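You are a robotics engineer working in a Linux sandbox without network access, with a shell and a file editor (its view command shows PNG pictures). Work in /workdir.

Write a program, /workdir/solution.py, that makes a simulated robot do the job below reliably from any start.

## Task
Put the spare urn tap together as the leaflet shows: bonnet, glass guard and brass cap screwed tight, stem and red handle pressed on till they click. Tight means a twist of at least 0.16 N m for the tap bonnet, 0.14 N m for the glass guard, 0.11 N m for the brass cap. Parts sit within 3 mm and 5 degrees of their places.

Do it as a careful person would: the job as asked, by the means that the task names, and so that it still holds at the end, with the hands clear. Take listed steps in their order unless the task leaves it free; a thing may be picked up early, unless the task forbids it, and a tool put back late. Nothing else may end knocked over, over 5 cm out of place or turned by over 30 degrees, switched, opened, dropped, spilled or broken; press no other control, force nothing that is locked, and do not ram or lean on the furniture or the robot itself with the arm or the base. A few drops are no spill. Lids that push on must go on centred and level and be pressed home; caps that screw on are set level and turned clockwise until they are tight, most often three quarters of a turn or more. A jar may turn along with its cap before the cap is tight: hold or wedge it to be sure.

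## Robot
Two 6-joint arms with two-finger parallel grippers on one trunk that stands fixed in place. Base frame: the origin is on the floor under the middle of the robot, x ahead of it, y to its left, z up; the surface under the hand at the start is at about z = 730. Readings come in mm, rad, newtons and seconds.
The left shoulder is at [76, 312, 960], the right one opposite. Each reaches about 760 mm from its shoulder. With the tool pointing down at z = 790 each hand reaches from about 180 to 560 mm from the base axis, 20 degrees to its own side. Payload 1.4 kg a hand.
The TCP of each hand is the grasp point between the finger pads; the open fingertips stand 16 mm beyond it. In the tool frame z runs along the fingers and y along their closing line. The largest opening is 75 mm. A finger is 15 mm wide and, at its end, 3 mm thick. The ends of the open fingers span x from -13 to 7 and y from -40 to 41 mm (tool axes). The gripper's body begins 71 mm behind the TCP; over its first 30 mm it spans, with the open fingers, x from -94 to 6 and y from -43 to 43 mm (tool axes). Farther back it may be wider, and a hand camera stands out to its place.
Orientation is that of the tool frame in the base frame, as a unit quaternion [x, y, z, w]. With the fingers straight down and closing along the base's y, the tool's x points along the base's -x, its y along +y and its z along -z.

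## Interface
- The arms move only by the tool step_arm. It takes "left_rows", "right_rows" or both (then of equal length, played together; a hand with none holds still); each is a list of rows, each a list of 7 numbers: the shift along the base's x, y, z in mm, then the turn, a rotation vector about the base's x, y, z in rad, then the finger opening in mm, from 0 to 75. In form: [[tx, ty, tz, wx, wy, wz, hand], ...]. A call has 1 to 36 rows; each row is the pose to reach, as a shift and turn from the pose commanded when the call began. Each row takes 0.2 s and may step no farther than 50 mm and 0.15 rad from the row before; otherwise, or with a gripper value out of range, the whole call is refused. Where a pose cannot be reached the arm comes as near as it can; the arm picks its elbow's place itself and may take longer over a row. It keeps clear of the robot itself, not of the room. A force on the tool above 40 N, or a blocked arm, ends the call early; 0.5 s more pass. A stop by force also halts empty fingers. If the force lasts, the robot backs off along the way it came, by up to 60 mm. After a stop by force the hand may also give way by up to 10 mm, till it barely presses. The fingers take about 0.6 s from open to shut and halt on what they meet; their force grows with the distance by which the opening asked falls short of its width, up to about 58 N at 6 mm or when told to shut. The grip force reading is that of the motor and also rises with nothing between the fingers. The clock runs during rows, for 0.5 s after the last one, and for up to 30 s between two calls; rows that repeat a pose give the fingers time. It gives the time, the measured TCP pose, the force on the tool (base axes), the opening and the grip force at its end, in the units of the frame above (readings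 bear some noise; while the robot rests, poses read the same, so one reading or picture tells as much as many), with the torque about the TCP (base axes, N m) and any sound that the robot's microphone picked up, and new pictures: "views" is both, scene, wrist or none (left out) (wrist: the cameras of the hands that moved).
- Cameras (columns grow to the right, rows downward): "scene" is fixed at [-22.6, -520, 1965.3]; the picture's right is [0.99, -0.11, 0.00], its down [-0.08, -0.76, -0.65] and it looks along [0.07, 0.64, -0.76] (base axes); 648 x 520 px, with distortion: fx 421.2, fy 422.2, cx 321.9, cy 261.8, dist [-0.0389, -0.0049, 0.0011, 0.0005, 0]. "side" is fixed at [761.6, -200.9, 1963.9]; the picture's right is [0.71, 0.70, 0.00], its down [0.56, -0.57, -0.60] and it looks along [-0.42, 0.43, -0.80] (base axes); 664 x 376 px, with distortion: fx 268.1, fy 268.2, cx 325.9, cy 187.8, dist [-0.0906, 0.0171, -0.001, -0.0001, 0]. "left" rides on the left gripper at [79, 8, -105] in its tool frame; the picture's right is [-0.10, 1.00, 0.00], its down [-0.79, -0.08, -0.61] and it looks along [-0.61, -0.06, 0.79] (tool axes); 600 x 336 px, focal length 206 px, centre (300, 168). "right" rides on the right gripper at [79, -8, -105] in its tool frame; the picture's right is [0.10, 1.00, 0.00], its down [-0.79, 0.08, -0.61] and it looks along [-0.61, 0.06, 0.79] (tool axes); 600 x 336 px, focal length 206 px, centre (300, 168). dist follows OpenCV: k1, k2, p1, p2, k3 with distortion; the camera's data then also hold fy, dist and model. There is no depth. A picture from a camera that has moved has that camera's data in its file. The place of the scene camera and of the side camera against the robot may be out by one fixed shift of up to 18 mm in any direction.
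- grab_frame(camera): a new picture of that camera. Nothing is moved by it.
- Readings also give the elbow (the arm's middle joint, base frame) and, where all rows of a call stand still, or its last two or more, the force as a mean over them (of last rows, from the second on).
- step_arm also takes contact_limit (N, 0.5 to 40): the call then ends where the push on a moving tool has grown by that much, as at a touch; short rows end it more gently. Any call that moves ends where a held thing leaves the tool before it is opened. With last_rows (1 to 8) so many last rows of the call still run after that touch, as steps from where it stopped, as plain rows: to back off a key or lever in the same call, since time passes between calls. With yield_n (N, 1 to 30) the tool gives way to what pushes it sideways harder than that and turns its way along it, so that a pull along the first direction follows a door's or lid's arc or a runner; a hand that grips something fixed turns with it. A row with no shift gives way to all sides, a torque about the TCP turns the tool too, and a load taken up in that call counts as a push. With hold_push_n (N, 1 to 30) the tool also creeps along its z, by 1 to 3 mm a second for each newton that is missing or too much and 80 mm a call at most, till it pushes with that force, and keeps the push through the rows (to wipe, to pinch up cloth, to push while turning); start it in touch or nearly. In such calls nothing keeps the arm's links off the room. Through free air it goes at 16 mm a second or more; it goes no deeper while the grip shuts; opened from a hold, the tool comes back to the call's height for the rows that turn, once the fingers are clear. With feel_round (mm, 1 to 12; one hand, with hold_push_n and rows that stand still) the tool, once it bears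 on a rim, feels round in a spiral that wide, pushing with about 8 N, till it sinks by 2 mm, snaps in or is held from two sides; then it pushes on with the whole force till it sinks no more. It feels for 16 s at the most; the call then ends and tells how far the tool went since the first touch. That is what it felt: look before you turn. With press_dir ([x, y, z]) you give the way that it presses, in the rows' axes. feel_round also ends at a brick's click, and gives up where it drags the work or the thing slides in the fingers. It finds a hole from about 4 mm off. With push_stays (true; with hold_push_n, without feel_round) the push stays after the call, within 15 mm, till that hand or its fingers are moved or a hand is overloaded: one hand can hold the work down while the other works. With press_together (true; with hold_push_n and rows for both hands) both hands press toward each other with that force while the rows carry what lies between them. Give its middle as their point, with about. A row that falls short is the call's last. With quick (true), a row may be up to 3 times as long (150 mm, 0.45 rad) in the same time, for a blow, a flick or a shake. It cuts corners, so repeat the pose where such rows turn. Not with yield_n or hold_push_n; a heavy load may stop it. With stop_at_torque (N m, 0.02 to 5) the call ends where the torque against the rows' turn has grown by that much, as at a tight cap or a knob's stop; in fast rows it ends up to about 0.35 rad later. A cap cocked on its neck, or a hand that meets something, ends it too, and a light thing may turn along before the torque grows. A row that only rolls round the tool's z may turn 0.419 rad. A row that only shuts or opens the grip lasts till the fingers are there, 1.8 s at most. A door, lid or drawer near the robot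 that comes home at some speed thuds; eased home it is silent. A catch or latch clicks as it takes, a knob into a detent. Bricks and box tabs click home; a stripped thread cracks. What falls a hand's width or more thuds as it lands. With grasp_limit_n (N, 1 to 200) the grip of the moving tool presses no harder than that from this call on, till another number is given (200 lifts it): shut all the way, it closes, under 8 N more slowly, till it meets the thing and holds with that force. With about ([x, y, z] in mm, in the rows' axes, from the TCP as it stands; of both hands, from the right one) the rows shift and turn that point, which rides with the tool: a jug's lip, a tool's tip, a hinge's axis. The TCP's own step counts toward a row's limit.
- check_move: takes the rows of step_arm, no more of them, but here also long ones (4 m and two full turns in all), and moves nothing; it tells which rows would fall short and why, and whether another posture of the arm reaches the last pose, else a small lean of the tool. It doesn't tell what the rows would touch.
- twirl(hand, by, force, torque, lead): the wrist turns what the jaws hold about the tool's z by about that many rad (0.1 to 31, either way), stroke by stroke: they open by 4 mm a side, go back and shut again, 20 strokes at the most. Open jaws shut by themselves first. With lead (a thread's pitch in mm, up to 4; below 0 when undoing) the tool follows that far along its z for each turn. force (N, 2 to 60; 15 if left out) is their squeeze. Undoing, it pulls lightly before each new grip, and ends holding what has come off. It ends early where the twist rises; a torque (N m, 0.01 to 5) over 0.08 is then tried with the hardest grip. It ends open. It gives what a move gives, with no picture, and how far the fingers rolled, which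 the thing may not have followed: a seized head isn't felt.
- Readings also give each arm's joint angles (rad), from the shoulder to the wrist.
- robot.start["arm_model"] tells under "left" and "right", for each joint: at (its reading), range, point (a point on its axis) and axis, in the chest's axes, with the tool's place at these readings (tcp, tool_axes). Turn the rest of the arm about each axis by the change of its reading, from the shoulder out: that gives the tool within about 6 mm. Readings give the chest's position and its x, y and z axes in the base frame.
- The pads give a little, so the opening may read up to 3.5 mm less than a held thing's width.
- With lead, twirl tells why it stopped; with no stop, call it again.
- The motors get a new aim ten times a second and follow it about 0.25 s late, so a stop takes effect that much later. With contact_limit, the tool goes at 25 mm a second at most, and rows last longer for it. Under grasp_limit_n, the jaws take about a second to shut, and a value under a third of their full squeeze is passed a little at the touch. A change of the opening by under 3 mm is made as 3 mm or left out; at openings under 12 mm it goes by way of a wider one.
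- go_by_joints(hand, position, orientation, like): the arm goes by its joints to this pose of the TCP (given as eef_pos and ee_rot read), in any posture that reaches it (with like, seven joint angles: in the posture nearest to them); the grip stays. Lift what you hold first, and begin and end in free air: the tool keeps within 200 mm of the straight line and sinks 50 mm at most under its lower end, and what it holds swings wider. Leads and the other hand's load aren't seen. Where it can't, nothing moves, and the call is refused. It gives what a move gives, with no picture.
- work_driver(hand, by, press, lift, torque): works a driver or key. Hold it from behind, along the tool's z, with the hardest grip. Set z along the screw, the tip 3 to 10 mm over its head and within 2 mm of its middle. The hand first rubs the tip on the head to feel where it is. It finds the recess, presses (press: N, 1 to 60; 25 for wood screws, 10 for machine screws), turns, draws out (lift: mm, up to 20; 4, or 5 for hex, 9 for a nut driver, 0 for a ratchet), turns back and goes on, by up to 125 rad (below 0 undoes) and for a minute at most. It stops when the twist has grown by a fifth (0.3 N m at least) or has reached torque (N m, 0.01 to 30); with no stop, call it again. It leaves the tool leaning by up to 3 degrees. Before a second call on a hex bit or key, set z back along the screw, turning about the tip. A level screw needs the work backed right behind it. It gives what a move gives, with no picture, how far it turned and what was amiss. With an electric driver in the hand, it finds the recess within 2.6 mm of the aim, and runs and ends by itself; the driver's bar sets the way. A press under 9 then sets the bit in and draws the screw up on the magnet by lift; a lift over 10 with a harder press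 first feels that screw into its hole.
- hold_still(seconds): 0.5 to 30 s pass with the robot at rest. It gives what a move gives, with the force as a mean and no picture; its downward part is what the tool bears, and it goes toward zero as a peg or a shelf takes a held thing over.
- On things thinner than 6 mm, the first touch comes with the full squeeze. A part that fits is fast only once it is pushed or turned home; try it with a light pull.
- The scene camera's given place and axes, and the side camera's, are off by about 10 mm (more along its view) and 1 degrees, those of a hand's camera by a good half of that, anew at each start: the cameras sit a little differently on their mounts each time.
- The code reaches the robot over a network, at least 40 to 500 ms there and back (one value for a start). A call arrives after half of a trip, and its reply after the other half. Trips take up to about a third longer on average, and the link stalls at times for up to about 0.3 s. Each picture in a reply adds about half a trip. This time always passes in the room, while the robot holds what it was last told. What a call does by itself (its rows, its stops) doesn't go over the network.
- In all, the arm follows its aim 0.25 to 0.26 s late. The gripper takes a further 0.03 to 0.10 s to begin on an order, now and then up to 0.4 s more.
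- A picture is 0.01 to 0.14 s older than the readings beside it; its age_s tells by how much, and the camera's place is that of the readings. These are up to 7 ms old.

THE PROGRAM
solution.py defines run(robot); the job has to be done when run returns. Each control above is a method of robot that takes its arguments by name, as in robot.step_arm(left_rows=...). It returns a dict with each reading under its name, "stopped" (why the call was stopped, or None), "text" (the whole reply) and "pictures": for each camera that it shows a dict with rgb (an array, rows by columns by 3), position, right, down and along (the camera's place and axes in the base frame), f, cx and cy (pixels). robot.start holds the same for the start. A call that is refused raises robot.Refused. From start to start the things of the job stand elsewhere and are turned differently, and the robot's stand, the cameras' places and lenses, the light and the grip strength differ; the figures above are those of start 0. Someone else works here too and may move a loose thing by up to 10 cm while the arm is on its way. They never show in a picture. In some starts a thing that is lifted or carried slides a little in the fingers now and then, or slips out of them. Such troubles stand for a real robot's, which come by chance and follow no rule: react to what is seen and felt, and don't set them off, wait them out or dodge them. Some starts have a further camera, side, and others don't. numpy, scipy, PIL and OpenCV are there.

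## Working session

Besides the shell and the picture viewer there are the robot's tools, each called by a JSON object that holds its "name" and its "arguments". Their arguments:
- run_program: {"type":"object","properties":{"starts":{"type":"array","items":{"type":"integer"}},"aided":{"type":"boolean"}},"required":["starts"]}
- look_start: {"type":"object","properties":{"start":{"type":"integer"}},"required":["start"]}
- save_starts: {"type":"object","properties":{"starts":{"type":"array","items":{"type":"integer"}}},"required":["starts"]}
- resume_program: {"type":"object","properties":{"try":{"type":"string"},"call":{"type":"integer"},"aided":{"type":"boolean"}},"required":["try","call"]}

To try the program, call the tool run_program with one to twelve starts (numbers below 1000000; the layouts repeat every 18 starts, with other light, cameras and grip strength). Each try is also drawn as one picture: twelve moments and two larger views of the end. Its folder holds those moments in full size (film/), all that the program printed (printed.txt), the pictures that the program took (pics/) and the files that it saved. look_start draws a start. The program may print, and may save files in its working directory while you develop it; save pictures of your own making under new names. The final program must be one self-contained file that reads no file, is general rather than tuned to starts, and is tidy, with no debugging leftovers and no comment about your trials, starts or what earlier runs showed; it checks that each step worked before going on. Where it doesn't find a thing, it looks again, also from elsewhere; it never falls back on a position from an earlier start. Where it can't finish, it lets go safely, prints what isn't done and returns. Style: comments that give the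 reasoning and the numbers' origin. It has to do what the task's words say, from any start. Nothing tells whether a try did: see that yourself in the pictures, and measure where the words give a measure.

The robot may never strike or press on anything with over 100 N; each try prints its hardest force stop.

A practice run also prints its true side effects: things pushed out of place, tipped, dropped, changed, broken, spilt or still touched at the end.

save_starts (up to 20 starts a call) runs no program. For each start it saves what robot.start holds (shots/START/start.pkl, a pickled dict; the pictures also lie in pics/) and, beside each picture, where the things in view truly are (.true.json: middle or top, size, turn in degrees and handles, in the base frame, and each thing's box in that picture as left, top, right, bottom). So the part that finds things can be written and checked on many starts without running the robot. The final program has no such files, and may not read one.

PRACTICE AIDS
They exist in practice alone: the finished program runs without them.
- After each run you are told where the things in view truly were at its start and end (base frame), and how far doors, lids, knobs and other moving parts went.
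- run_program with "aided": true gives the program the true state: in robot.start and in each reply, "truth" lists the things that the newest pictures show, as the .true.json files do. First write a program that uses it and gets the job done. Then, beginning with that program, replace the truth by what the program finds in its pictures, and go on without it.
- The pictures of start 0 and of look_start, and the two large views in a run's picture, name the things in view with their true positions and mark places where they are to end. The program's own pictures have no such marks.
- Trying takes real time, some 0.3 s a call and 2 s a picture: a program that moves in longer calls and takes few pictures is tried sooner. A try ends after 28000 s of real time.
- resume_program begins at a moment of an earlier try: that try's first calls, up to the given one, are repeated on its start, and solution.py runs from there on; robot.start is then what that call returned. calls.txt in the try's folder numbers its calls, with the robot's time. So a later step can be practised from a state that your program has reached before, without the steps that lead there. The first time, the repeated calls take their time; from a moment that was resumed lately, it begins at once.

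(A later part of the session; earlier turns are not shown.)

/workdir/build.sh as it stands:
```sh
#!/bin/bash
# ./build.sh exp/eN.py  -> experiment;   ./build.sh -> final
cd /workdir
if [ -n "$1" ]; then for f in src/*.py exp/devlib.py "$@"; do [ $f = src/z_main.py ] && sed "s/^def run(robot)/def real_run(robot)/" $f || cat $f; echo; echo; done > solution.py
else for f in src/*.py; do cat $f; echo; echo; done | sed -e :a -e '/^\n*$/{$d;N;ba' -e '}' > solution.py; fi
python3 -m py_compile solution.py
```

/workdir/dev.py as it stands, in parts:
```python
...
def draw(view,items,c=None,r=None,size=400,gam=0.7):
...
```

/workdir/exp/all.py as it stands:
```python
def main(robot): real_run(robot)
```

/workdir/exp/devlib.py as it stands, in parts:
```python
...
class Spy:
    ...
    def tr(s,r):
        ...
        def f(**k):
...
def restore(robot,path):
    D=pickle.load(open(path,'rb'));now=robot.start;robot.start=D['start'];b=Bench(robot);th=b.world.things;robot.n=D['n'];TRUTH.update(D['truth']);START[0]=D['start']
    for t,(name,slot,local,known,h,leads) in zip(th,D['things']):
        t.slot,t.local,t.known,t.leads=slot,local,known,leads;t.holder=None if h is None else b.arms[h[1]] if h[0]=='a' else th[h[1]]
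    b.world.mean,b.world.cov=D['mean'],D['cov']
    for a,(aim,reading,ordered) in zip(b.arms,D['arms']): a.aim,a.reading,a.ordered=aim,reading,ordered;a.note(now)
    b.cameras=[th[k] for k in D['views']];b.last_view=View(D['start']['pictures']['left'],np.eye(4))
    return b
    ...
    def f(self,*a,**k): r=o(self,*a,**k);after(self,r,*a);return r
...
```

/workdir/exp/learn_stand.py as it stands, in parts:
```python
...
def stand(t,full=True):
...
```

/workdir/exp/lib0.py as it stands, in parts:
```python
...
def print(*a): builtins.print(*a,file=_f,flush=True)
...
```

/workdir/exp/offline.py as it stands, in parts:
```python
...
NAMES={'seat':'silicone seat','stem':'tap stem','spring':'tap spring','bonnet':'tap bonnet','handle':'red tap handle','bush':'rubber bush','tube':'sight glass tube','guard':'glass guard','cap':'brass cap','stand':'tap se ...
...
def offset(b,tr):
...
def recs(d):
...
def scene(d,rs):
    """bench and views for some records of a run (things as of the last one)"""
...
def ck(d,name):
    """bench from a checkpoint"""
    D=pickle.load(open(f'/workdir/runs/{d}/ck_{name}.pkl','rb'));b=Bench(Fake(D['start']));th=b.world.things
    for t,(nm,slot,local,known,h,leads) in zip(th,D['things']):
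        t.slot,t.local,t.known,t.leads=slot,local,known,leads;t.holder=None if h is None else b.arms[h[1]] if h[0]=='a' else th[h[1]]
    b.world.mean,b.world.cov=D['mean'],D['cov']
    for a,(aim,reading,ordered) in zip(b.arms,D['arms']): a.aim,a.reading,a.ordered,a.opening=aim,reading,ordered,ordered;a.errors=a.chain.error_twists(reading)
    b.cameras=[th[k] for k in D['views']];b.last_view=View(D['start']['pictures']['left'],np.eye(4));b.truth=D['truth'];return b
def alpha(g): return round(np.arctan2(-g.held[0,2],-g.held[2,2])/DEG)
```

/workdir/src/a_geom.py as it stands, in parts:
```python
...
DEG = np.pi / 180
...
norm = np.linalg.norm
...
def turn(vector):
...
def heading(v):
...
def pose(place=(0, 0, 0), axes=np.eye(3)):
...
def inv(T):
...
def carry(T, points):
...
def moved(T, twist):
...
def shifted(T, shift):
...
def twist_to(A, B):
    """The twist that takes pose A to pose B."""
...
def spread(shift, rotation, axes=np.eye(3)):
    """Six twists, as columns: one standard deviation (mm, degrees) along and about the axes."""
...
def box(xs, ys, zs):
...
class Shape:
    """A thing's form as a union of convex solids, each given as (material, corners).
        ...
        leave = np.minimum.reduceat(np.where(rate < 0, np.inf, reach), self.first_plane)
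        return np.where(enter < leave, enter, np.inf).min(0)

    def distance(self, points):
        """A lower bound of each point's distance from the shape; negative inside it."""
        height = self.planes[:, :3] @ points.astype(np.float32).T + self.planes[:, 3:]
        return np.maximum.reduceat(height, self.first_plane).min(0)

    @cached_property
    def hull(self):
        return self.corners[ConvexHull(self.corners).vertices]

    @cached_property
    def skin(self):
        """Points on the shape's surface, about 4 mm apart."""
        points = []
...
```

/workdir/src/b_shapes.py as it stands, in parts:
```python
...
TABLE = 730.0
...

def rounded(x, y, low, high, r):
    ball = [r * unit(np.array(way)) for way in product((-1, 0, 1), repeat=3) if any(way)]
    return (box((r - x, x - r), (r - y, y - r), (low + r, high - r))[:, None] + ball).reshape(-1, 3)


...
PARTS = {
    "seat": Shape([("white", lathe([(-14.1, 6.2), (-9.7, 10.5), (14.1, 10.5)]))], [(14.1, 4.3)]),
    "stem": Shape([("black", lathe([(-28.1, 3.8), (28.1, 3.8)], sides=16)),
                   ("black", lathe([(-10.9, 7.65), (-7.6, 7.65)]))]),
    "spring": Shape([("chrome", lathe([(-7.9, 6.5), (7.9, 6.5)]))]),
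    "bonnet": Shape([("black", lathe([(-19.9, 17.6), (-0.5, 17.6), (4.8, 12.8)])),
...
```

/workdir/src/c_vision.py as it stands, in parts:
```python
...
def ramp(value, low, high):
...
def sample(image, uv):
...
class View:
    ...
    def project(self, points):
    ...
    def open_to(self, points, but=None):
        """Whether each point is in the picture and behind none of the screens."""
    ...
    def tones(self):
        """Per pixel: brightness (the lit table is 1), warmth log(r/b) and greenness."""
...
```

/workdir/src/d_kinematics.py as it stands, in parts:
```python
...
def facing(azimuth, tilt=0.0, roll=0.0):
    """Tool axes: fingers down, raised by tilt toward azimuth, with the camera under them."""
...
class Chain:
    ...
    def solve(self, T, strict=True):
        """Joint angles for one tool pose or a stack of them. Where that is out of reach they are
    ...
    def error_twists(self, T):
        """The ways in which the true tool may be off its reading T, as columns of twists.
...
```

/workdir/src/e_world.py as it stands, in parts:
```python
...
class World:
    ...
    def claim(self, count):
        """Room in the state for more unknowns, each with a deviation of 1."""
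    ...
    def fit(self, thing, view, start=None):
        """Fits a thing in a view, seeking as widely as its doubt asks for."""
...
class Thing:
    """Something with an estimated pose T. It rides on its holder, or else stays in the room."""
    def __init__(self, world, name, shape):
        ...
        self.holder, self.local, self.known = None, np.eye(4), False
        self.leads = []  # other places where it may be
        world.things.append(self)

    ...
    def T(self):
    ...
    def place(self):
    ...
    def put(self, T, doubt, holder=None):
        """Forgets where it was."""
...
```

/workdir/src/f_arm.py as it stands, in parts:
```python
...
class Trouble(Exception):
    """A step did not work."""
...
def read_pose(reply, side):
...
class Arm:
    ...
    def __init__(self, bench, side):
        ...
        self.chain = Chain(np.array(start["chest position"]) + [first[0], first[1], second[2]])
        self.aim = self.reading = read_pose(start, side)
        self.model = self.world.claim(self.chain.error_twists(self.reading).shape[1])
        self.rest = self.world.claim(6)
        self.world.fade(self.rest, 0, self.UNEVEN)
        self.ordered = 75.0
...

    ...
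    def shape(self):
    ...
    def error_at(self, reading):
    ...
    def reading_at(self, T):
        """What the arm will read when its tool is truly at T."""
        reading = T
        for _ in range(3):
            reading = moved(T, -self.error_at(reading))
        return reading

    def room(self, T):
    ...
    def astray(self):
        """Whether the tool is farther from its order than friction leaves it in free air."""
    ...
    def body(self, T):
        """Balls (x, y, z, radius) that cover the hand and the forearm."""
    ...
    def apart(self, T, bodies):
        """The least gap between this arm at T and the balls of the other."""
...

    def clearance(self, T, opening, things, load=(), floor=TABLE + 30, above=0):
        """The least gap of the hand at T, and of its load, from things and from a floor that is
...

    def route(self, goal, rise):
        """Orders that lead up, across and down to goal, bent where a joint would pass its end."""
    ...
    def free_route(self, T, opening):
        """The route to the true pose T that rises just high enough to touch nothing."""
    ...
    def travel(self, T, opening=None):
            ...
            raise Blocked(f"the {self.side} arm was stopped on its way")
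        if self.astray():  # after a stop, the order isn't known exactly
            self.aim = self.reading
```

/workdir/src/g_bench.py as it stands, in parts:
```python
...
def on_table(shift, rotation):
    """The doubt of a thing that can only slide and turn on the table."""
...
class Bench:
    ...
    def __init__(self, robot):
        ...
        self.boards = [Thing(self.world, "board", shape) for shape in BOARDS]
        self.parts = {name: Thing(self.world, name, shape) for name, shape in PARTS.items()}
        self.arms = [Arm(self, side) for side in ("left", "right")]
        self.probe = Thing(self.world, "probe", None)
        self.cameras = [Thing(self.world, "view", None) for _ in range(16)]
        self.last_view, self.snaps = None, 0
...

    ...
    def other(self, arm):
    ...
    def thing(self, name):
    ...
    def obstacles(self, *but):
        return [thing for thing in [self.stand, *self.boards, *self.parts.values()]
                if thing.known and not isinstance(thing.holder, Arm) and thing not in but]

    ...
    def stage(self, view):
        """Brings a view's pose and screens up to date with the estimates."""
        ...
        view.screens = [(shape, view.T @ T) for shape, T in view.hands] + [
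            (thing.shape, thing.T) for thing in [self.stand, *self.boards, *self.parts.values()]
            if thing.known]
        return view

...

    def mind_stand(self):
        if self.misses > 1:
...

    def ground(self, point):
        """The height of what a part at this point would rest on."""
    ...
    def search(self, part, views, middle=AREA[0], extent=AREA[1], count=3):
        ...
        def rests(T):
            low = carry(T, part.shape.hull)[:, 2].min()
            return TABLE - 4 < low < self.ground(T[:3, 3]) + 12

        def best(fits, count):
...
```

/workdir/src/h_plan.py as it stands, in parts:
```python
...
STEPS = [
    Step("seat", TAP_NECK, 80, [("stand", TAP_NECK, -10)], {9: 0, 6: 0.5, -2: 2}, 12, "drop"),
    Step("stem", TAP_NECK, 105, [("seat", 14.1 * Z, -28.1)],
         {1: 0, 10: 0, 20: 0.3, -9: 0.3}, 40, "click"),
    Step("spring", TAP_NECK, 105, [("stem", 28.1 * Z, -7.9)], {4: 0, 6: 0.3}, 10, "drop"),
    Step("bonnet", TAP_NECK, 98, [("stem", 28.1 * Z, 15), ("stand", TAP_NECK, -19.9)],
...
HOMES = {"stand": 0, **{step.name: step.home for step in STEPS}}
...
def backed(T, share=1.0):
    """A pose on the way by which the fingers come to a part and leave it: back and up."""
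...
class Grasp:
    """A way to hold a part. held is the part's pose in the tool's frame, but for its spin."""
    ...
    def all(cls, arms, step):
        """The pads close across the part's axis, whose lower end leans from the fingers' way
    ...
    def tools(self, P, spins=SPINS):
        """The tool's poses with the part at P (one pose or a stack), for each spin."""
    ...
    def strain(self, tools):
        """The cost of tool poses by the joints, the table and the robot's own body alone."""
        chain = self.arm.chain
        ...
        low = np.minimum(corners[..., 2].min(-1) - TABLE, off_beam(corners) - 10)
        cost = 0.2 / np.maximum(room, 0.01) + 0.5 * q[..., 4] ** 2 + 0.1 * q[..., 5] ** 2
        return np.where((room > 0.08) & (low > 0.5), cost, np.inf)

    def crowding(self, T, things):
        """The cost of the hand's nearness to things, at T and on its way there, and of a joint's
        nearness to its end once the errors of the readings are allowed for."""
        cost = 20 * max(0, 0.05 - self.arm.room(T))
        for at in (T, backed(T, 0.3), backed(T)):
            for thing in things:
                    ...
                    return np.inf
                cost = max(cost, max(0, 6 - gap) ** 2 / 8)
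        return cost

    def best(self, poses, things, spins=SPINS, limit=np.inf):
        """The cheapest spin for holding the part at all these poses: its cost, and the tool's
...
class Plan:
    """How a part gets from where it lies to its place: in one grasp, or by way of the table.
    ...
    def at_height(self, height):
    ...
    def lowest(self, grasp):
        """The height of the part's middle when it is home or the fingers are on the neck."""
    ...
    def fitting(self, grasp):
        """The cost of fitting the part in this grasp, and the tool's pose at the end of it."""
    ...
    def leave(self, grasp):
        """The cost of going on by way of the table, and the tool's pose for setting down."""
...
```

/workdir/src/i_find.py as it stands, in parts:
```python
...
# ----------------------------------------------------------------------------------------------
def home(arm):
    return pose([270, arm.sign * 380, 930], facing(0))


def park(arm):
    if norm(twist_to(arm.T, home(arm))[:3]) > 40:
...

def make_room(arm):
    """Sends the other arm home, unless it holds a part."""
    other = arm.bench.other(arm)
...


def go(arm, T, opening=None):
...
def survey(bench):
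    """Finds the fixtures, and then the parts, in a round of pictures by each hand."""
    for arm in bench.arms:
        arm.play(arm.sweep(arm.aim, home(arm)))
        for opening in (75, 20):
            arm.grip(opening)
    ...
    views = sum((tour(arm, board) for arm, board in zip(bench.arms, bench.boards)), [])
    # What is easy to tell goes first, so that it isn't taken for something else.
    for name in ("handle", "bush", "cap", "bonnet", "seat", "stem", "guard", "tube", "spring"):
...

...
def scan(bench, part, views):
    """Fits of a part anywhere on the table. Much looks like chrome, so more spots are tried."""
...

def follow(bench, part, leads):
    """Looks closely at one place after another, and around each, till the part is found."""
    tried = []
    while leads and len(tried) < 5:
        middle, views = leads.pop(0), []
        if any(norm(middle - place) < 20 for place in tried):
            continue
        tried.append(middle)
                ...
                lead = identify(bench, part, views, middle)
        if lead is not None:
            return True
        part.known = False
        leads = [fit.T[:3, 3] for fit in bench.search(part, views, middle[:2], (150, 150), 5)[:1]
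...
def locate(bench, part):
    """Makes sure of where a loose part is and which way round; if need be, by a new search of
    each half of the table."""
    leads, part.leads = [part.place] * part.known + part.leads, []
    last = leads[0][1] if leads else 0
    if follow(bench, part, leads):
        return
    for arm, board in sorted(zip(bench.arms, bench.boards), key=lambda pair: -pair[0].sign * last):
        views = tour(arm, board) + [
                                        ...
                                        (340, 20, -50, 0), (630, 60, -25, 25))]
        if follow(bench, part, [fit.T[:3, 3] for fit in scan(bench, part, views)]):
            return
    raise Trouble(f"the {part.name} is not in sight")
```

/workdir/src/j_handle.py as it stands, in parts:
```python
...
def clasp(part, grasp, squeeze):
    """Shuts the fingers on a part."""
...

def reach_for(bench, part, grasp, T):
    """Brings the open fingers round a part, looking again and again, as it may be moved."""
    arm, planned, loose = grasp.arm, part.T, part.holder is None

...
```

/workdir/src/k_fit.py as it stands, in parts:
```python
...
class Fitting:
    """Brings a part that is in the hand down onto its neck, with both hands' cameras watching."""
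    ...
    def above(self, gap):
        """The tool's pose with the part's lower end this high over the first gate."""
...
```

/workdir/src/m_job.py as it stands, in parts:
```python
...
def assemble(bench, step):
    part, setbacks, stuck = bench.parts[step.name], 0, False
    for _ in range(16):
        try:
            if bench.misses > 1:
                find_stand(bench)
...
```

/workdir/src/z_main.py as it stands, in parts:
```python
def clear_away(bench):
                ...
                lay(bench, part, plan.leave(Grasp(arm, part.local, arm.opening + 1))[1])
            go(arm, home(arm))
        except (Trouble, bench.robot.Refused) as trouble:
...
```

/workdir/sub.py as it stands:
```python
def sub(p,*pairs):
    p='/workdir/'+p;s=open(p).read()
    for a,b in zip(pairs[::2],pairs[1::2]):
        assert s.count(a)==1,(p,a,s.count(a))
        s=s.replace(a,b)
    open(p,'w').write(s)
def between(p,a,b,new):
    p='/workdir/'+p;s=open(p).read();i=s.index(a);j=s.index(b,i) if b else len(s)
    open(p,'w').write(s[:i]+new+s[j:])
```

View /tmp/a.png

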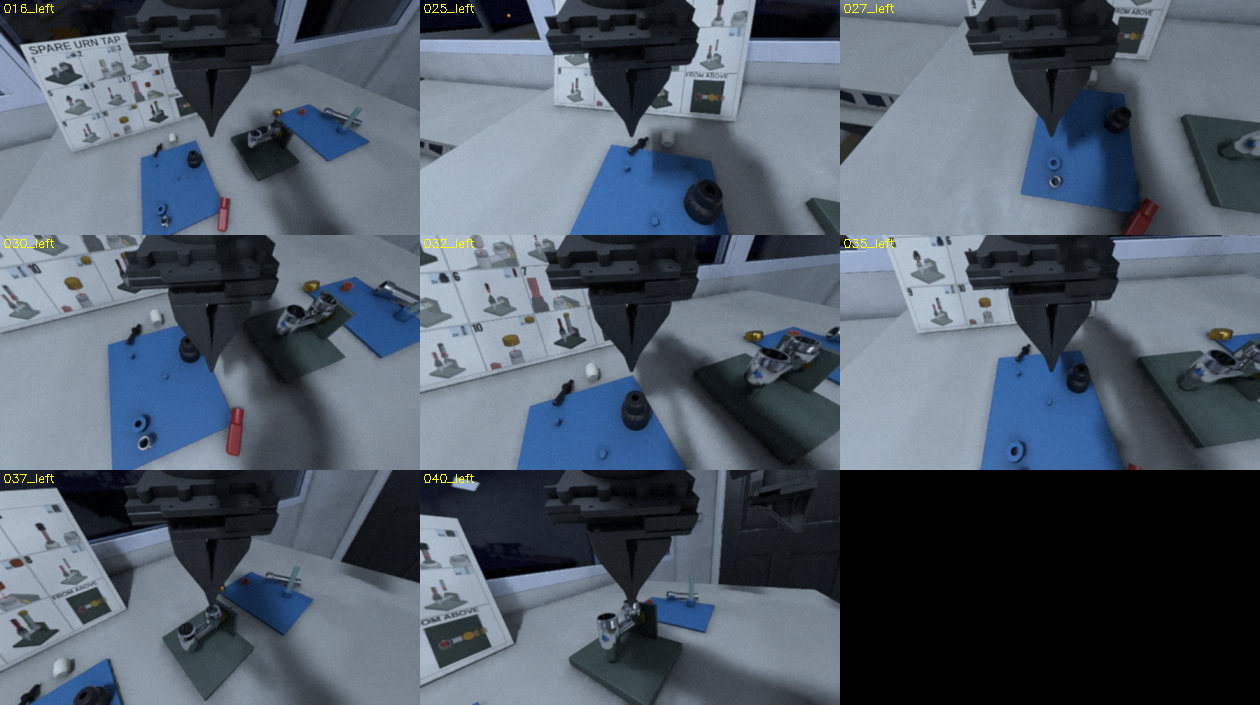

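```bash
cd /workdir && export OMP_NUM_THREADS=1 && python3 - <<'E'
from sub import *
sub('src/b_shapes.py','''

def rounded(''','''# An A3 sheet that leans back; its origin is the middle of its foot.
LEAFLET = Shape([("white", np.vstack([box((0, 135), (-210, 210), (0,)),
                                      box((135,), (-210, 210), (265,))]))])


def rounded(''')
sub('src/g_bench.py','''        self.parts = {name: Thing(self.world, name, shape) for name, shape in PARTS.items()}
''','''        self.parts = {name: Thing(self.world, name, shape) for name, shape in PARTS.items()}
        self.leaflet = Thing(self.world, "leaflet", LEAFLET)
        self.things = [self.stand, *self.boards, self.leaflet, *self.parts.values()]
''','''        return [thing for thing in [self.stand, *self.boards, *self.parts.values()]
                if thing.known and''','''        return [thing for thing in self.things
                if thing.known and''','''            (thing.shape, thing.T) for thing in [self.stand, *self.boards, *self.parts.values()]
            if thing.known]''','''            (thing.shape, thing.T) for thing in self.things if thing.known]''',
'''    def mind_stand(self):''','''    def find_leaflet(self, views):
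        """The leaflet's drawings could be taken for parts, so it has to be known. It stands at the
        back, and its foot shows as white paper over a dark line."""
        xs, ys = np.arange(600, 860, 1.5), np.arange(-150, 750, 6.0)
        grid, votes, weights = box(xs, ys, (TABLE,)), 0, 0.5
        for view in map(self.stage, views):
            paper, line = (sample(view.tones[0], view.project(grid + shift)[:, None])[:, 0]
                           for shift in ((2, 0, 4), (-1, 0, 0)))
            shown = view.open_to(grid)
            votes, weights = votes + shown * (ramp(paper - line, 0, 0.2) - 0.2), weights + shown
        votes = (votes / weights).reshape(len(xs), -1).astype(np.float32)
        best = 0.2  # a board's edge or a shadow scores 0.1 at the most
        for slope in np.arange(-0.5, 0.5, 0.006):
            columns, rows = np.meshgrid(np.arange(len(ys)), np.arange(len(xs)))
            lines = sample(votes, np.dstack([columns, rows - slope * (ys - ys.mean()) / 1.5]))
            scores = cv2.blur(lines, (round(420 / 6 / np.hypot(1, slope)), 1))
            if scores.max() > best:
                best, (row, column) = scores.max(), np.unravel_index(scores.argmax(), scores.shape)
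                foot = xs[row] - slope * (ys[column] - ys.mean()), ys[column], TABLE
                self.leaflet.put(pose(foot, turn(np.arctan(slope) * Z)), on_table(3, 1))
        return best

    def mind_stand(self):''')
E
cat > exp/t_leaf.py <<'E'
exec(open('/workdir/exp/offline.py').read())
import time
tiles=[]
for d in sorted(glob.glob('runs/026_*')):
    d=os.path.basename(d);R=recs(d);n0=[k for k,e in enumerate(R) if e['n']<50][-1]
    rs=R[4:n0+1];b,vs=scene(d,rs);t=R[n0]['truth'].get('tap leaflet')
    for p in b.parts.values(): p.known=False
    t0=time.time();s=b.find_leaflet(vs);y=t['yaw']*DEG
    print(d,len(vs),'%.2f'%s,b.leaflet.place.round(),'%.1f'%(heading(b.leaflet.T[:3,0])/DEG),t['centre'],t['yaw'],t['size'],carry(inv(b.leaflet.T),t['centre']+offset(b,R[n0]['truth'])).round(),'%.1fs'%(time.time()-t0))
    tiles+=[draw(b.stage(v),[(LEAFLET,b.leaflet.T)],size=400) for v in (vs[0],vs[4],vs[7])]
cv2.imwrite('/tmp/a.png',np.vstack([np.hstack(tiles[i:i+3]) for i in range(0,len(tiles),3)]))
E
python3 exp/t_leaf.py
```

```text
026_start12 16 0.63 [755. 438. 730.] 1.6 [842.0, 433.0, 863.0] -88.0 [420.0, 193.0, 265.0] [ 92.  -8. 133.] 3.9s
026_start14 16 0.71 [701. 342. 730.] 6.4 [789.0, 342.0, 863.0] -83.0 [420.0, 193.0, 265.0] [ 90. -10. 133.] 3.8s
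026_start16 16 0.68 [683. 366. 730.] -4.2 [774.0, 348.0, 863.0] -94.0 [420.0, 193.0, 265.0] [ 93. -10. 133.] 3.0s
026_start17 16 0.71 [760. 264. 730.] -8.6 [849.0, 243.0, 863.0] -98.0 [420.0, 193.0, 265.0] [ 92.  -7. 133.] 3.1s
026_start2 16 0.58 [731. 270. 730.] 1.9 [822.0, 265.0, 863.0] -88.0 [420.0, 193.0, 265.0] [ 91.  -8. 133.] 2.7s
026_start7 16 0.71 [734. 282. 730.] 3.7 [821.0, 281.0, 863.0] -86.0 [420.0, 193.0, 265.0] [ 91.  -6. 134.] 3.2s
```

View /tmp/a.png

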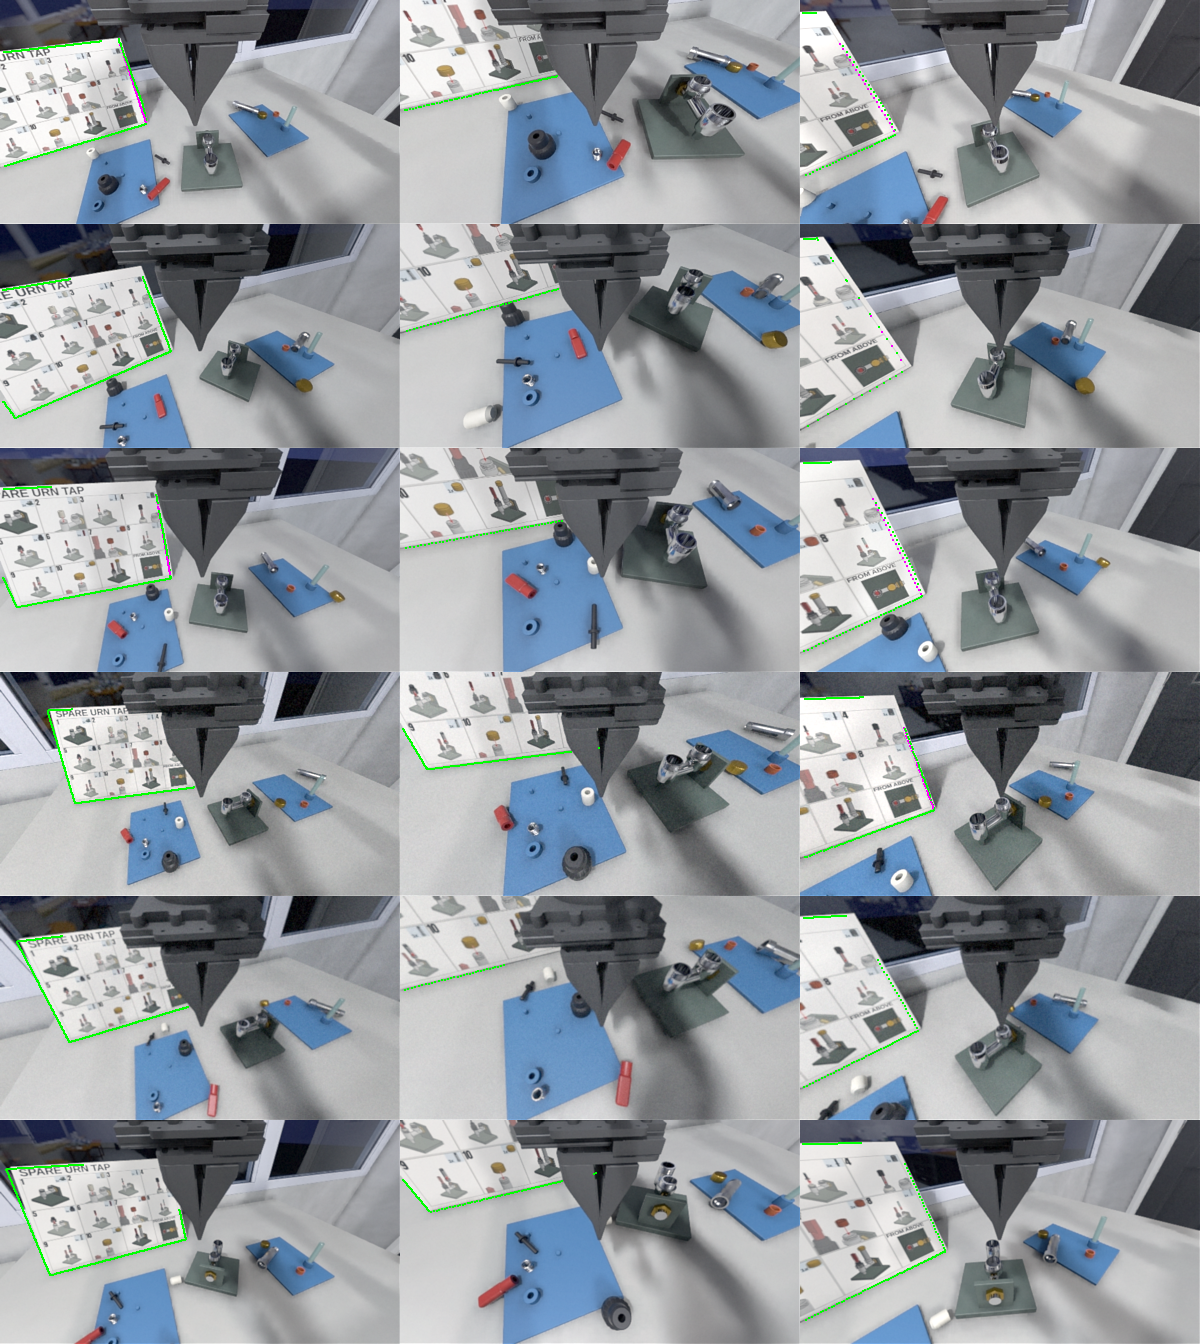

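```bash
cd /workdir && export OMP_NUM_THREADS=1 && python3 - <<'E'
from sub import *
sub('src/b_shapes.py','''# An A3 sheet that leans back; its origin is the middle of its foot.
LEAFLET = Shape([("white", np.vstack([box((0, 135), (-210, 210), (0,)),
                                      box((135,), (-210, 210), (265,))]))])''','''# The leaflet leans back by 20 degrees; its origin is the middle of its foot.
LEAFLET = Shape([("white", np.vstack([box((0, 96), (-215, 215), (0,)),
                                      box((96,), (-215, 215), (265,))]))])''')
sub('src/g_bench.py','''        best = 0.2  # a board's edge or a shadow scores 0.1 at the most
        for slope in np.arange(-0.5, 0.5, 0.006):
            columns, rows = np.meshgrid(np.arange(len(ys)), np.arange(len(xs)))
''','''        columns, rows = np.meshgrid(np.arange(len(ys)), np.arange(len(xs)))
        best = 0.25  # the foot scores about 0.6
        for slope in np.arange(-0.5, 0.5, 0.006):
''','''                self.leaflet.put(pose(foot, turn(np.arctan(slope) * Z)), on_table(3, 1))
        return best
''','''                self.leaflet.put(pose(foot, turn(np.arctan(slope) * Z)), on_table(3, 1))
''','''            low = carry(T, part.shape.hull)[:, 2].min()
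            return TABLE - 4 < low < self.ground(T[:3, 3]) + 12
''','''            corners = carry(T, part.shape.hull)
            return (TABLE - 4 < corners[:, 2].min() < self.ground(T[:3, 3]) + 12
                    and LEAFLET.distance(carry(inv(self.leaflet.T), corners)).min() > 4)
''')
sub('src/i_find.py','''    # What is easy to tell goes first''','''    bench.find_leaflet(views[:len(views) // 2])
    # What is easy to tell goes first''')
E
cat > exp/t_surv.py <<'E'
exec(open('/workdir/exp/offline.py').read())
for d in sys.argv[1:]:
    R=recs(d);n0=[k for k,e in enumerate(R) if e['n']<50][-1]
    rs=R[n0-13:n0+1];b,vs=scene(d,rs);tr=R[n0]['truth'];off=offset(b,tr)
    for n,p in b.parts.items(): p.known=n=='tube'
    b.find_leaflet(vs[:7]);out=[]
    for name in ("handle", "bush", "cap", "bonnet", "seat", "stem", "guard", "tube", "spring"):
        part=b.parts[name];fits=scan(b,part,vs);e=[norm(f.T[:3,3]-off-tr[NAMES[name]]['centre']) for f in fits]
        good=[f.support for f,x in zip(fits,e) if x<12];bad=[f.support for f,x in zip(fits,e) if x>25]
        out.append(f'{name[:3]} {max(good,default=0):.2f}/{max(bad,default=0):.2f}')
        if fits and fits[0].support>0.3 and not part.known: part.put(fits[0].T,spread(2,5))
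    print(d,*out)
E
python3 exp/t_surv.py 026_start2 026_start12 026_start14 & python3 exp/t_surv.py 026_start16 026_start17 026_start7; wait
cat > exp/t_way.py <<'E'
exec(open('/workdir/exp/offline.py').read())
b=ck('026_start12','aside');R=recs('026_start12');e=R[-1]
for k,t in enumerate([*b.boards,b.stand,*b.parts.values()]):
    x=e['things'].get(t.name+str(k)*(t.name=='board'))
    if x and t.holder is None: t.local=x[0]
arm=b.arms[1];T=e['T']@inv(arm.camera.local);rd=arm.reading_at(T);arm.aim=arm.reading=rd;arm.errors=arm.chain.error_twists(rd);arm.opening=18
p=b.parts['bush'];p.put(p.T,spread(1,1),arm)
print(T.round(2),{n:q.place.round() for n,q in b.parts.items() if q.holder is None})
print('q',arm.chain.solve(rd))
for dz in (-35,-20,0,15,30,60,100):
    P=shifted(T,dz*Z);print(dz,[(t.name,round(arm.clearance(P,18,[t],arm.load,floor=0))) for t in b.obstacles() if arm.clearance(P,18,[t],arm.load,floor=0)<30])
E
python3 exp/t_way.py
```

```text
026_start16 han 0.84/0.00 bus 0.90/0.00 cap 0.81/0.00 bon 0.66/0.00 sea 0.90/0.00 ste 0.76/0.29 gua 0.63/0.16 tub 0.51/0.00 spr 0.78/0.00
026_start17 han 0.84/0.38 bus 0.87/0.00 cap 0.88/0.00 bon 0.86/0.00 sea 0.96/0.00 ste 0.64/0.34 gua 0.56/0.28 tub 0.55/0.00 spr 0.77/0.00
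026_start7 han 0.75/0.35 bus 0.92/0.00 cap 0.88/0.00 bon 0.89/0.00 sea 0.00/0.00 ste 0.58/0.30 gua 0.70/0.00 tub 0.54/0.00 spr 0.75/0.00
026_start2 han 0.69/0.34 bus 0.72/0.00 cap 0.85/0.00 bon 0.66/0.00 sea 0.43/0.00 ste 0.75/0.36 gua 0.46/0.25 tub 0.48/0.00 spr 0.71/0.00
026_start12 han 0.85/0.25 bus 0.87/0.00 cap 0.78/0.00 bon 0.73/0.00 sea 0.63/0.00 ste 0.91/0.25 gua 0.71/0.31 tub 0.68/0.00 spr 0.74/0.00
026_start14 han 0.88/0.77 bus 0.89/0.00 cap 0.66/0.00 bon 0.84/0.00 sea 0.49/0.00 ste 0.70/0.40 gua 0.56/0.22 tub 0.63/0.00 spr 0.84/0.00
[[   -0.69     0.05     0.73   370.23]
 [    0.72     0.14     0.67 -1196.17]
 [   -0.06     0.99    -0.13  1089.03]
 [    0.       0.       0.       1.  ]] {'tube': array([ 529., -191.,  783.]), 'guard': array([298., 170., 745.]), 'cap': array([ 609., -173.,  741.])}
q [-1.37   nan   nan   nan  1.01 -1.43]
-35 [('board', -4), ('cap', 26)]
-20 [('board', 11), ('cap', 27)]
0 [('cap', 27)]
15 []
30 []
60 []
100 []
```

```bash
cd /workdir && export OMP_NUM_THREADS=1 && python3 - <<'E'
from sub import *
for f in ('exp/offline.py','exp/devlib.py'):
    s=open(f).read()
    s=s.replace("    for t,(nm,slot,local,known,h,leads) in zip(th,D['things']):","    old=all(x[0]!='leaflet' for x in D['things']);th=[t for t in th if not(old and t.name=='leaflet')]\n    for t,(nm,slot,local,known,h,leads) in zip(th,D['things']):")
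    s=s.replace("    for t,(name,slot,local,known,h,leads) in zip(th,D['things']):","    old=all(x[0]!='leaflet' for x in D['things']);th=[t for t in th if not(old and t.name=='leaflet')]\n    for t,(name,slot,local,known,h,leads) in zip(th,D['things']):")
    s=s.replace("    b.world.mean,b.world.cov=D['mean'],D['cov']\n","    b.world.mean,b.world.cov=D['mean'],D['cov']\n    if old: b.leaflet.slot=b.world.claim(6)\n")
    s=s.replace("enumerate([*b.boards,b.stand,*b.parts.values()])","enumerate([*b.boards,b.stand,*b.parts.values(),b.leaflet])")
    open(f,'w').write(s)
E
python3 exp/t_way.py; grep -a "#69[0-9] \|#70[0-9] " runs/026_start12/out.txt | cut -c1-200 | tail -8
```

```text
[[  -0.55   -0.63    0.54  585.96]
 [  -0.45    0.77    0.45 -229.56]
 [  -0.7     0.01   -0.71  788.56]
 [   0.      0.      0.      1.  ]] {'tube': array([ 529., -191.,  783.]), 'guard': array([298., 170., 745.]), 'cap': array([ 609., -173.,  741.])}
q [ 0.03  0.78  1.66  0.02  0.44 -0.5 ]
-35 [('board', -4), ('tube', 8), ('cap', 22)]
-20 [('board', 11), ('tube', 8), ('cap', 24)]
0 [('tube', 13), ('cap', 27)]
15 [('tube', 22)]
30 [('tube', 28)]
60 []
100 []
  #697 t1031 step r (1, [1.1, 0.4, -1.3, -0.0, 0.0, -0.0, 27.6])  p [ 582.3 -224.1  761.7] F [-0.7  0.1  0.9] T [0.05 0.   0.03] op 27.8 0.0   lag [-0.7  2.6 -2.9  0.1 -0.1 -0.7]
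  #698 t1032 step r (1, [1.0, -0.5, -1.6, 0.0, 0.0, -0.0, 27.6])  p [ 584.5 -225.2  760.1] F [-3.7 -0.3  0.2] T [ 0.01 -0.01  0.  ] op 27.8 0.1   lag [ 0.5  1.9 -2.8 -0.  -0.1 -0.7]
  #699 t1032 step r (1, [-0.1, 1.0, -1.3, -0.0, 0.0, -0.0, 27.6])  p [ 584.2 -224.2  760.2] F [-1.6  0.1  0.9] T [ 0.    0.   -0.01] op 27.8 0.0   lag [ 0.3  2.  -1.4 -0.  -0.2 -0.7]
  #700 t1033 step r (1, [0.2, -0.1, -1.4, -0.0, 0.0, -0.0, 27.6])  p [ 582.4 -223.8  758.6] F [ 0.4 -0.4  0.7] T [ 0.01  0.02 -0.01] op 27.8 0.0   lag [-1.7  2.4 -1.6  0.  -0.1 -0.6]
  #701 t1034 step r (1, [2.0, -0.5, 0.2, -0.0, -0.0, -0.0, 27.6])  p [ 585.3 -224.2  758.9] F [-3.9  1.   1.3] T [ 0.06 -0.02 -0.01] op 27.8 0.2   lag [-0.8  2.5 -1.5  0.  -0.2 -0.6]
  #702 t1036 step r (1, [0.0, 0.0, 0.0, 0.0, 0.0, 0.0, 0.0]) {'grasp_limit_n': 10} p [ 584.5 -224.7  758.2] F [-1.3 -1.3  1.9] T [-0.03  0.05  0.02] op 15.2 6.8   lag [-1.6  2.  -2.2  0.2  0.1 -0.5]
  #703 t1037 step r (5, [-1.6, 2.0, 32.7, 0.0, 0.0, -0.0, 0.0])  p [ 583.9 -223.4  788.6] F [ 4.8 -0.1 -2.8] T [-0.01 -0.03  0.03] op 15.2 7.1   lag [-0.6  1.4 -4.5  0.  -0.2 -0.2]
  #705 t1068 step l (3, [-0.2, -0.3, 0.0, -0.0, 0.0, -0.0, 26.0])  p [265.3 378.4 928. ] F [ 2.1 -0.1  1.4] T [0.03 0.04 0.03] op 26.3 0.1   lag [-1.5 -0.1  0.8  0.4  0.6  0.7]
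```

```bash
cd /workdir && export OMP_NUM_THREADS=1 && cat >> exp/t_way.py <<'E'
L=b.arms[0];rd=L.reading_at(home(L));L.aim=L.reading=rd;L.errors=L.chain.error_twists(rd);L.opening=26
arm.opening=15.2
step=STEPS[5];plan=Plan(b,step);g=Grasp(arm,p.local,arm.opening+1)
(fc,fp),(lc,lp)=plan.fitting(g),plan.leave(g);print('stand',b.stand.place.round(),heading(b.stand.T[:3,0])/DEG,fc,lc)
G=Fitting(plan,g,fp).above(20) if fc<lc+1 else shifted(lp,20*Z)
print(G.round(2),arm.chain.solve(arm.reading_at(G)))
things=b.obstacles();bodies=L.body(L.T)
for rise in (0,60,150,260):
    aims=arm.route(arm.reading_at(G),rise);print(rise)
    for a in aims[::max(1,len(aims)//14)]+aims[-1:]:
        P=moved(a,arm.error_at(a));c=[(t.name,round(arm.clearance(P,15,[t],arm.load,floor=0))) for t in things]
        print('  ',P[:3,3].round(),min(c,key=lambda x:x[1]),round(arm.clearance(P,15,[],arm.load)),round(arm.apart(P,bodies)))
    if rise==60: break
E
python3 exp/t_way.py | tail -42
```

```text
   [ 582. -102.  783.] ('tube', -1) 2 452
   [575. -69. 782.] ('tube', 16) 1 421
   [566. -36. 780.] ('stand', 22) 0 390
   [555.  -4. 779.] ('stand', 13) -2 359
   [542.  28. 778.] ('stand', -6) -3 327
   [527.  59. 777.] ('stand', -4) -4 294
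   [509.  90. 776.] ('handle', -25) -5 262
   [489. 120. 775.] ('stem', -25) -6 230
   [467. 149. 774.] ('bonnet', -20) -7 199
   [443. 176. 773.] ('bonnet', 9) -7 167
   [417. 203. 773.] ('guard', 18) -8 135
   [389. 227. 772.] ('guard', 10) -9 105
   [359. 250. 771.] ('guard', 8) -9 79
   [328. 271. 771.] ('guard', 9) -10 58
   [295. 291. 770.] ('stand', 23) -10 42
   [295. 291. 770.] ('stand', 23) -10 42
   [295. 291. 770.] ('stand', 23) -10 42
60
   [ 586. -230.  810.] ('tube', 27) 30 535
   [ 586. -230.  831.] ('tube', 34) 51 532
   [ 588. -198.  830.] ('tube', 21) 50 521
   [ 588. -166.  830.] ('tube', 27) 50 503
   [ 586. -134.  830.] ('tube', 30) 49 473
   [ 582. -101.  829.] ('tube', 18) 49 443
   [576. -69. 829.] ('tube', 16) 48 411
   [567. -36. 829.] ('tube', 42) 48 379
   [556.  -4. 829.] ('stand', 19) 48 346
   [543.  28. 829.] ('stand', -2) 48 313
   [527.  60. 829.] ('stand', -5) 48 279
   [510.  91. 829.] ('handle', -13) 48 245
   [490. 120. 829.] ('handle', -21) 48 211
   [468. 149. 829.] ('handle', -15) 48 177
   [444. 177. 829.] ('bonnet', 14) 48 144
   [418. 203. 829.] ('bonnet', 44) 48 112
   [389. 228. 829.] ('bonnet', 80) 49 83
   [360. 251. 829.] ('stand', 83) 49 53
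   [328. 272. 830.] ('stand', 53) 49 28
   [295. 291. 830.] ('stand', 23) 23 11
   [295. 291. 810.] ('stand', 23) 23 20
   [295. 291. 790.] ('stand', 23) 10 31
   [295. 291. 770.] ('stand', 23) -10 42
   [295. 291. 770.] ('stand', 23) -10 42
```

```bash
cd /workdir && export OMP_NUM_THREADS=1 && python3 - <<'E'
from sub import *
sub('src/f_arm.py','''        self.aim = self.reading = read_pose(start, side)
''','''        self.aim = self.reading = read_pose(start, side)
        self.home = pose([270, self.sign * 380, 930], facing(0))
        self.barred = []  # poses that it could not get to
''','''        for _ in range(3):
            aims = [self.aim] + self.free_route(T, max(self.opening, opening or 0))''','''        self.barred.append(T)
        for _ in range(3):
            aims = [self.aim] + self.free_route(T, max(self.opening, opening or 0))''',
'''        if self.astray():  # after a stop''','''        self.barred.pop()
        if self.astray():  # after a stop''',
'''    def clearance(self''','''    @cached_property
    def parked(self):
        return self.body(self.home)

    def clearance(self''')
sub('src/h_plan.py','''        cost = 0.2 / np.maximum(room, 0.01) + 0.5 * q[..., 4] ** 2 + 0.1 * q[..., 5] ** 2
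        return np.where((room > 0.08) & (low > 0.5), cost, np.inf)
''','''        apart = norm(tools[..., :2, 3] - self.arm.bench.other(self.arm).home[:2, 3], axis=-1)
        cost = 0.2 / np.maximum(room, 0.01) + 0.5 * q[..., 4] ** 2 + 0.1 * q[..., 5] ** 2
        return np.where((room > 0.08) & (low > 0.5) & (apart > 180), cost, np.inf)
''','''        """The cost of the hand's nearness to things, at T and on its way there, and of a joint's
        nearness to its end once the errors of the readings are allowed for."""
        cost = 20 * max(0, 0.05 - self.arm.room(T))
''','''        """The cost of the hand's nearness to things, at T and on its way there, of a joint's
        nearness to its end once the errors of the readings are allowed for, and of earlier
        failures to get there."""
        if self.arm.apart(backed(T), self.arm.bench.other(self.arm).parked) < 20:
            return np.inf
        cost = 20 * max(0, 0.05 - self.arm.room(T))
''','''                cost = max(cost, max(0, 6 - gap) ** 2 / 8)
        return cost
''','''                cost = max(cost, max(0, 6 - gap) ** 2 / 8)
        offs = [twist_to(T, barred) for barred in self.arm.barred]
        return cost + 6 * sum(norm(off[:3]) < 130 and norm(off[3:]) < 25 * DEG for off in offs)
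''','''"""The cost of tool poses by the joints, the table and the robot's own body alone."""''','''"""The cost of tool poses by the joints, the table and the robot itself alone."""''')
s=open('src/i_find.py').read()
s=s.replace('''def home(arm):
    return pose([270, arm.sign * 380, 930], facing(0))


''','').replace('home(arm)','arm.home');open('src/i_find.py','w').write(s)
sub('src/i_find.py','''def follow(bench, part, leads):
    """Looks closely at one place after another, and around each, till the part is found."""
    tried = []
    while leads and len(tried) < 5:
        middle, views = leads.pop(0), []
        if any(norm(middle - place) < 20 for place in tried):
            continue''','''def among(place, places):
    return sum(norm(place - other) < 20 for other in places)


def follow(bench, part, leads, shunned=()):
    """Looks closely at one place after another, and around each, till the part is found."""
    tried = []
    while leads and len(tried) < 5:
        middle, views = leads.pop(0), []
        if among(middle, tried) or among(middle, shunned):
            continue''','''        if lead is not None:
            return True
''','''        if lead is not None and not among(part.place, shunned):
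            return True
''','''    each half of the table."""
    leads, part.leads = [part.place] * part.known + part.leads, []
    last = leads[0][1] if leads else 0
    if follow(bench, part, leads):
        return
''','''    each half of the table. What a hand has twice reached for in vain may be something else, so
    it comes last."""
    leads = [part.place] * part.known + part.leads
    last = leads[0][1] if leads else 0
    shunned = [place for place in part.missed if among(place, part.missed) > 1]
    if follow(bench, part, leads, shunned):
        return
''','''        if follow(bench, part, [fit.T[:3, 3] for fit in scan(bench, part, views)]):
            return
    raise Trouble(f"the {part.name} is not in sight")''','''        if follow(bench, part, [fit.T[:3, 3] for fit in scan(bench, part, views)], shunned):
            return
    part.missed.clear()
    if not follow(bench, part, shunned):
        raise Trouble(f"the {part.name} is not in sight")''')
sub('src/e_world.py','''        self.leads = []  # other places where it may be
''','''        self.leads, self.missed = [], []  # other places where it may be, and where it wasn't
''')
sub('src/j_handle.py','''    reach_for(bench, part, grasp, T)
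    clasp(part, grasp, squeeze)
    held =''','''    part.missed.append(part.place)
    reach_for(bench, part, grasp, T)
    clasp(part, grasp, squeeze)
    part.missed, part.leads = [], []
    held =''')
sub('src/m_job.py','''    part, setbacks, stuck = bench.parts[step.name], 0, False
''','''    part, setbacks, stuck = bench.parts[step.name], 0, False
    for arm in bench.arms:
        arm.barred.clear()
''')
sub('src/z_main.py','''    for arm in bench.arms:
        try:
            for part in arm.load:''','''    for arm in sorted(bench.arms * 3, key=lambda arm: not arm.load):  # three tries for each
        try:
            for part in arm.load:''','''            go(arm, home(arm))''','''            make_room(arm)
            park(arm)''')
E
grep -n "home(" src/*.py exp/devlib.py; sed -i 's/home(L)/L.home/' exp/t_way.py; python3 exp/t_way.py | sed -n '12,22p'
```

```text
100 []
stand [514.  83. 731.] -109.74158384075082 inf 7.508372133046479
[[  0.    -1.    -0.   300.08]
 [ -0.71  -0.     0.71 -10.73]
 [ -0.71   0.    -0.71 769.96]
 [  0.     0.     0.     1.  ]] [ 0.71  0.46  2.36 -0.28  0.56 -0.69]
0
   [ 586. -230.  789.] ('tube', 13) 9 538
   [ 568. -198.  787.] ('tube', 2) 7 524
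   [ 548. -168.  785.] ('tube', 1) 5 500
   [ 526. -140.  783.] ('tube', -7) 3 470
```

```bash
cd /workdir && export OMP_NUM_THREADS=1 && python3 - <<'E' | tail -32
s=open('exp/t_way.py').read();exec(s[:s.index('G=Fitting')])
print(p.local.round(2),plan.lowest(g))
for gg in [g]+[x for x in plan.grasps if x.arm is arm and alpha(x) in(38,45,52) and x.held[2,3]>17]:
    th,point,_=step.gates[0];top=HOMES[th]+point[2]+6.8
    tools=gg.tools(np.array([plan.at_height(top+20),plan.at_height(plan.lowest(gg))]));st=gg.strain(np.concatenate([tools,backed(tools[-1:])])).max(0)
    print(alpha(gg),gg.held[:3,3].round(1),'low%.1f'%plan.lowest(gg),'%.1f'%plan.fitting(gg)[0],[(k,round(st[k],1),round(gg.crowding(tools[-1,k],plan.things),1)) for k in np.flatnonzero(st<np.inf)])
E
```

```text
[[  -0.55   -0.63    0.54  585.96]
 [  -0.45    0.77    0.45 -229.56]
 [  -0.7     0.01   -0.71  788.56]
 [   0.      0.      0.      1.  ]] {'tube': array([ 529., -191.,  783.]), 'guard': array([298., 170., 745.]), 'cap': array([ 609., -173.,  741.])}
q [ 0.03  0.78  1.66  0.02  0.44 -0.5 ]
-35 [('board', -4), ('tube', 8), ('cap', 22)]
-20 [('board', 11), ('tube', 8), ('cap', 24)]
0 [('tube', 13), ('cap', 27)]
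15 [('tube', 22)]
30 [('tube', 28)]
60 []
100 []
stand [514.  83. 731.] -109.74158384075082 inf 7.508372133046479
[[-0.54 -0.46 -0.71  1.7 ]
 [-0.65  0.76  0.    0.03]
 [ 0.54  0.46 -0.71 16.89]
 [ 0.    0.    0.    1.  ]] 94.68248939811915
45 [ 1.7  0.  16.9] low94.7 inf [(np.int64(6), np.float64(1.4), inf), (np.int64(7), np.float64(0.6), inf), (np.int64(8), np.float64(0.4), inf), (np.int64(9), np.float64(0.3), inf), (np.int64(10), np.float64(0.3), inf), (np.int64(11), np.float64(0.3), inf), (np.int64(12), np.float64(0.3), inf), (np.int64(13), np.float64(0.4), inf), (np.int64(14), np.float64(0.5), inf), (np.int64(15), np.float64(0.8), inf)]
38 [ 2.2  0.  18.3] low93.0 inf [(np.int64(12), np.float64(0.8), inf), (np.int64(13), np.float64(0.6), inf), (np.int64(14), np.float64(0.5), inf), (np.int64(15), np.float64(0.4), inf), (np.int64(16), np.float64(0.5), inf), (np.int64(17), np.float64(0.6), inf), (np.int64(18), np.float64(1.0), inf)]
45 [ 2.7  0.  17.7] low93.3 2.7 [(np.int64(10), np.float64(1.5), inf), (np.int64(11), np.float64(0.6), inf), (np.int64(12), np.float64(0.4), inf), (np.int64(13), np.float64(0.3), inf), (np.int64(14), np.float64(0.3), inf), (np.int64(15), np.float64(0.3), inf), (np.int64(16), np.float64(0.3), inf), (np.int64(17), np.float64(0.4), inf), (np.int64(18), np.float64(0.5), np.float32(1.2)), (np.int64(19), np.float64(0.8), np.float32(1.3))]
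52 [ 3.3  0.  17.2] low93.6 2.9 [(np.int64(10), np.float64(0.8), inf), (np.int64(11), np.float64(0.5), inf), (np.int64(12), np.float64(0.4), inf), (np.int64(13), np.float64(0.3), inf), (np.int64(14), np.float64(0.2), inf), (np.int64(15), np.float64(0.2), inf), (np.int64(16), np.float64(0.2), inf), (np.int64(17), np.float64(0.3), np.float32(1.3)), (np.int64(18), np.float64(0.4), np.float32(1.3)), (np.int64(19), np.float64(0.6), np.float32(1.3)), (np.int64(20), np.float64(1.0), np.float32(1.3))]
```

```bash
cd /workdir && ./build.sh exp/all.py
```

```text
(no output)
```

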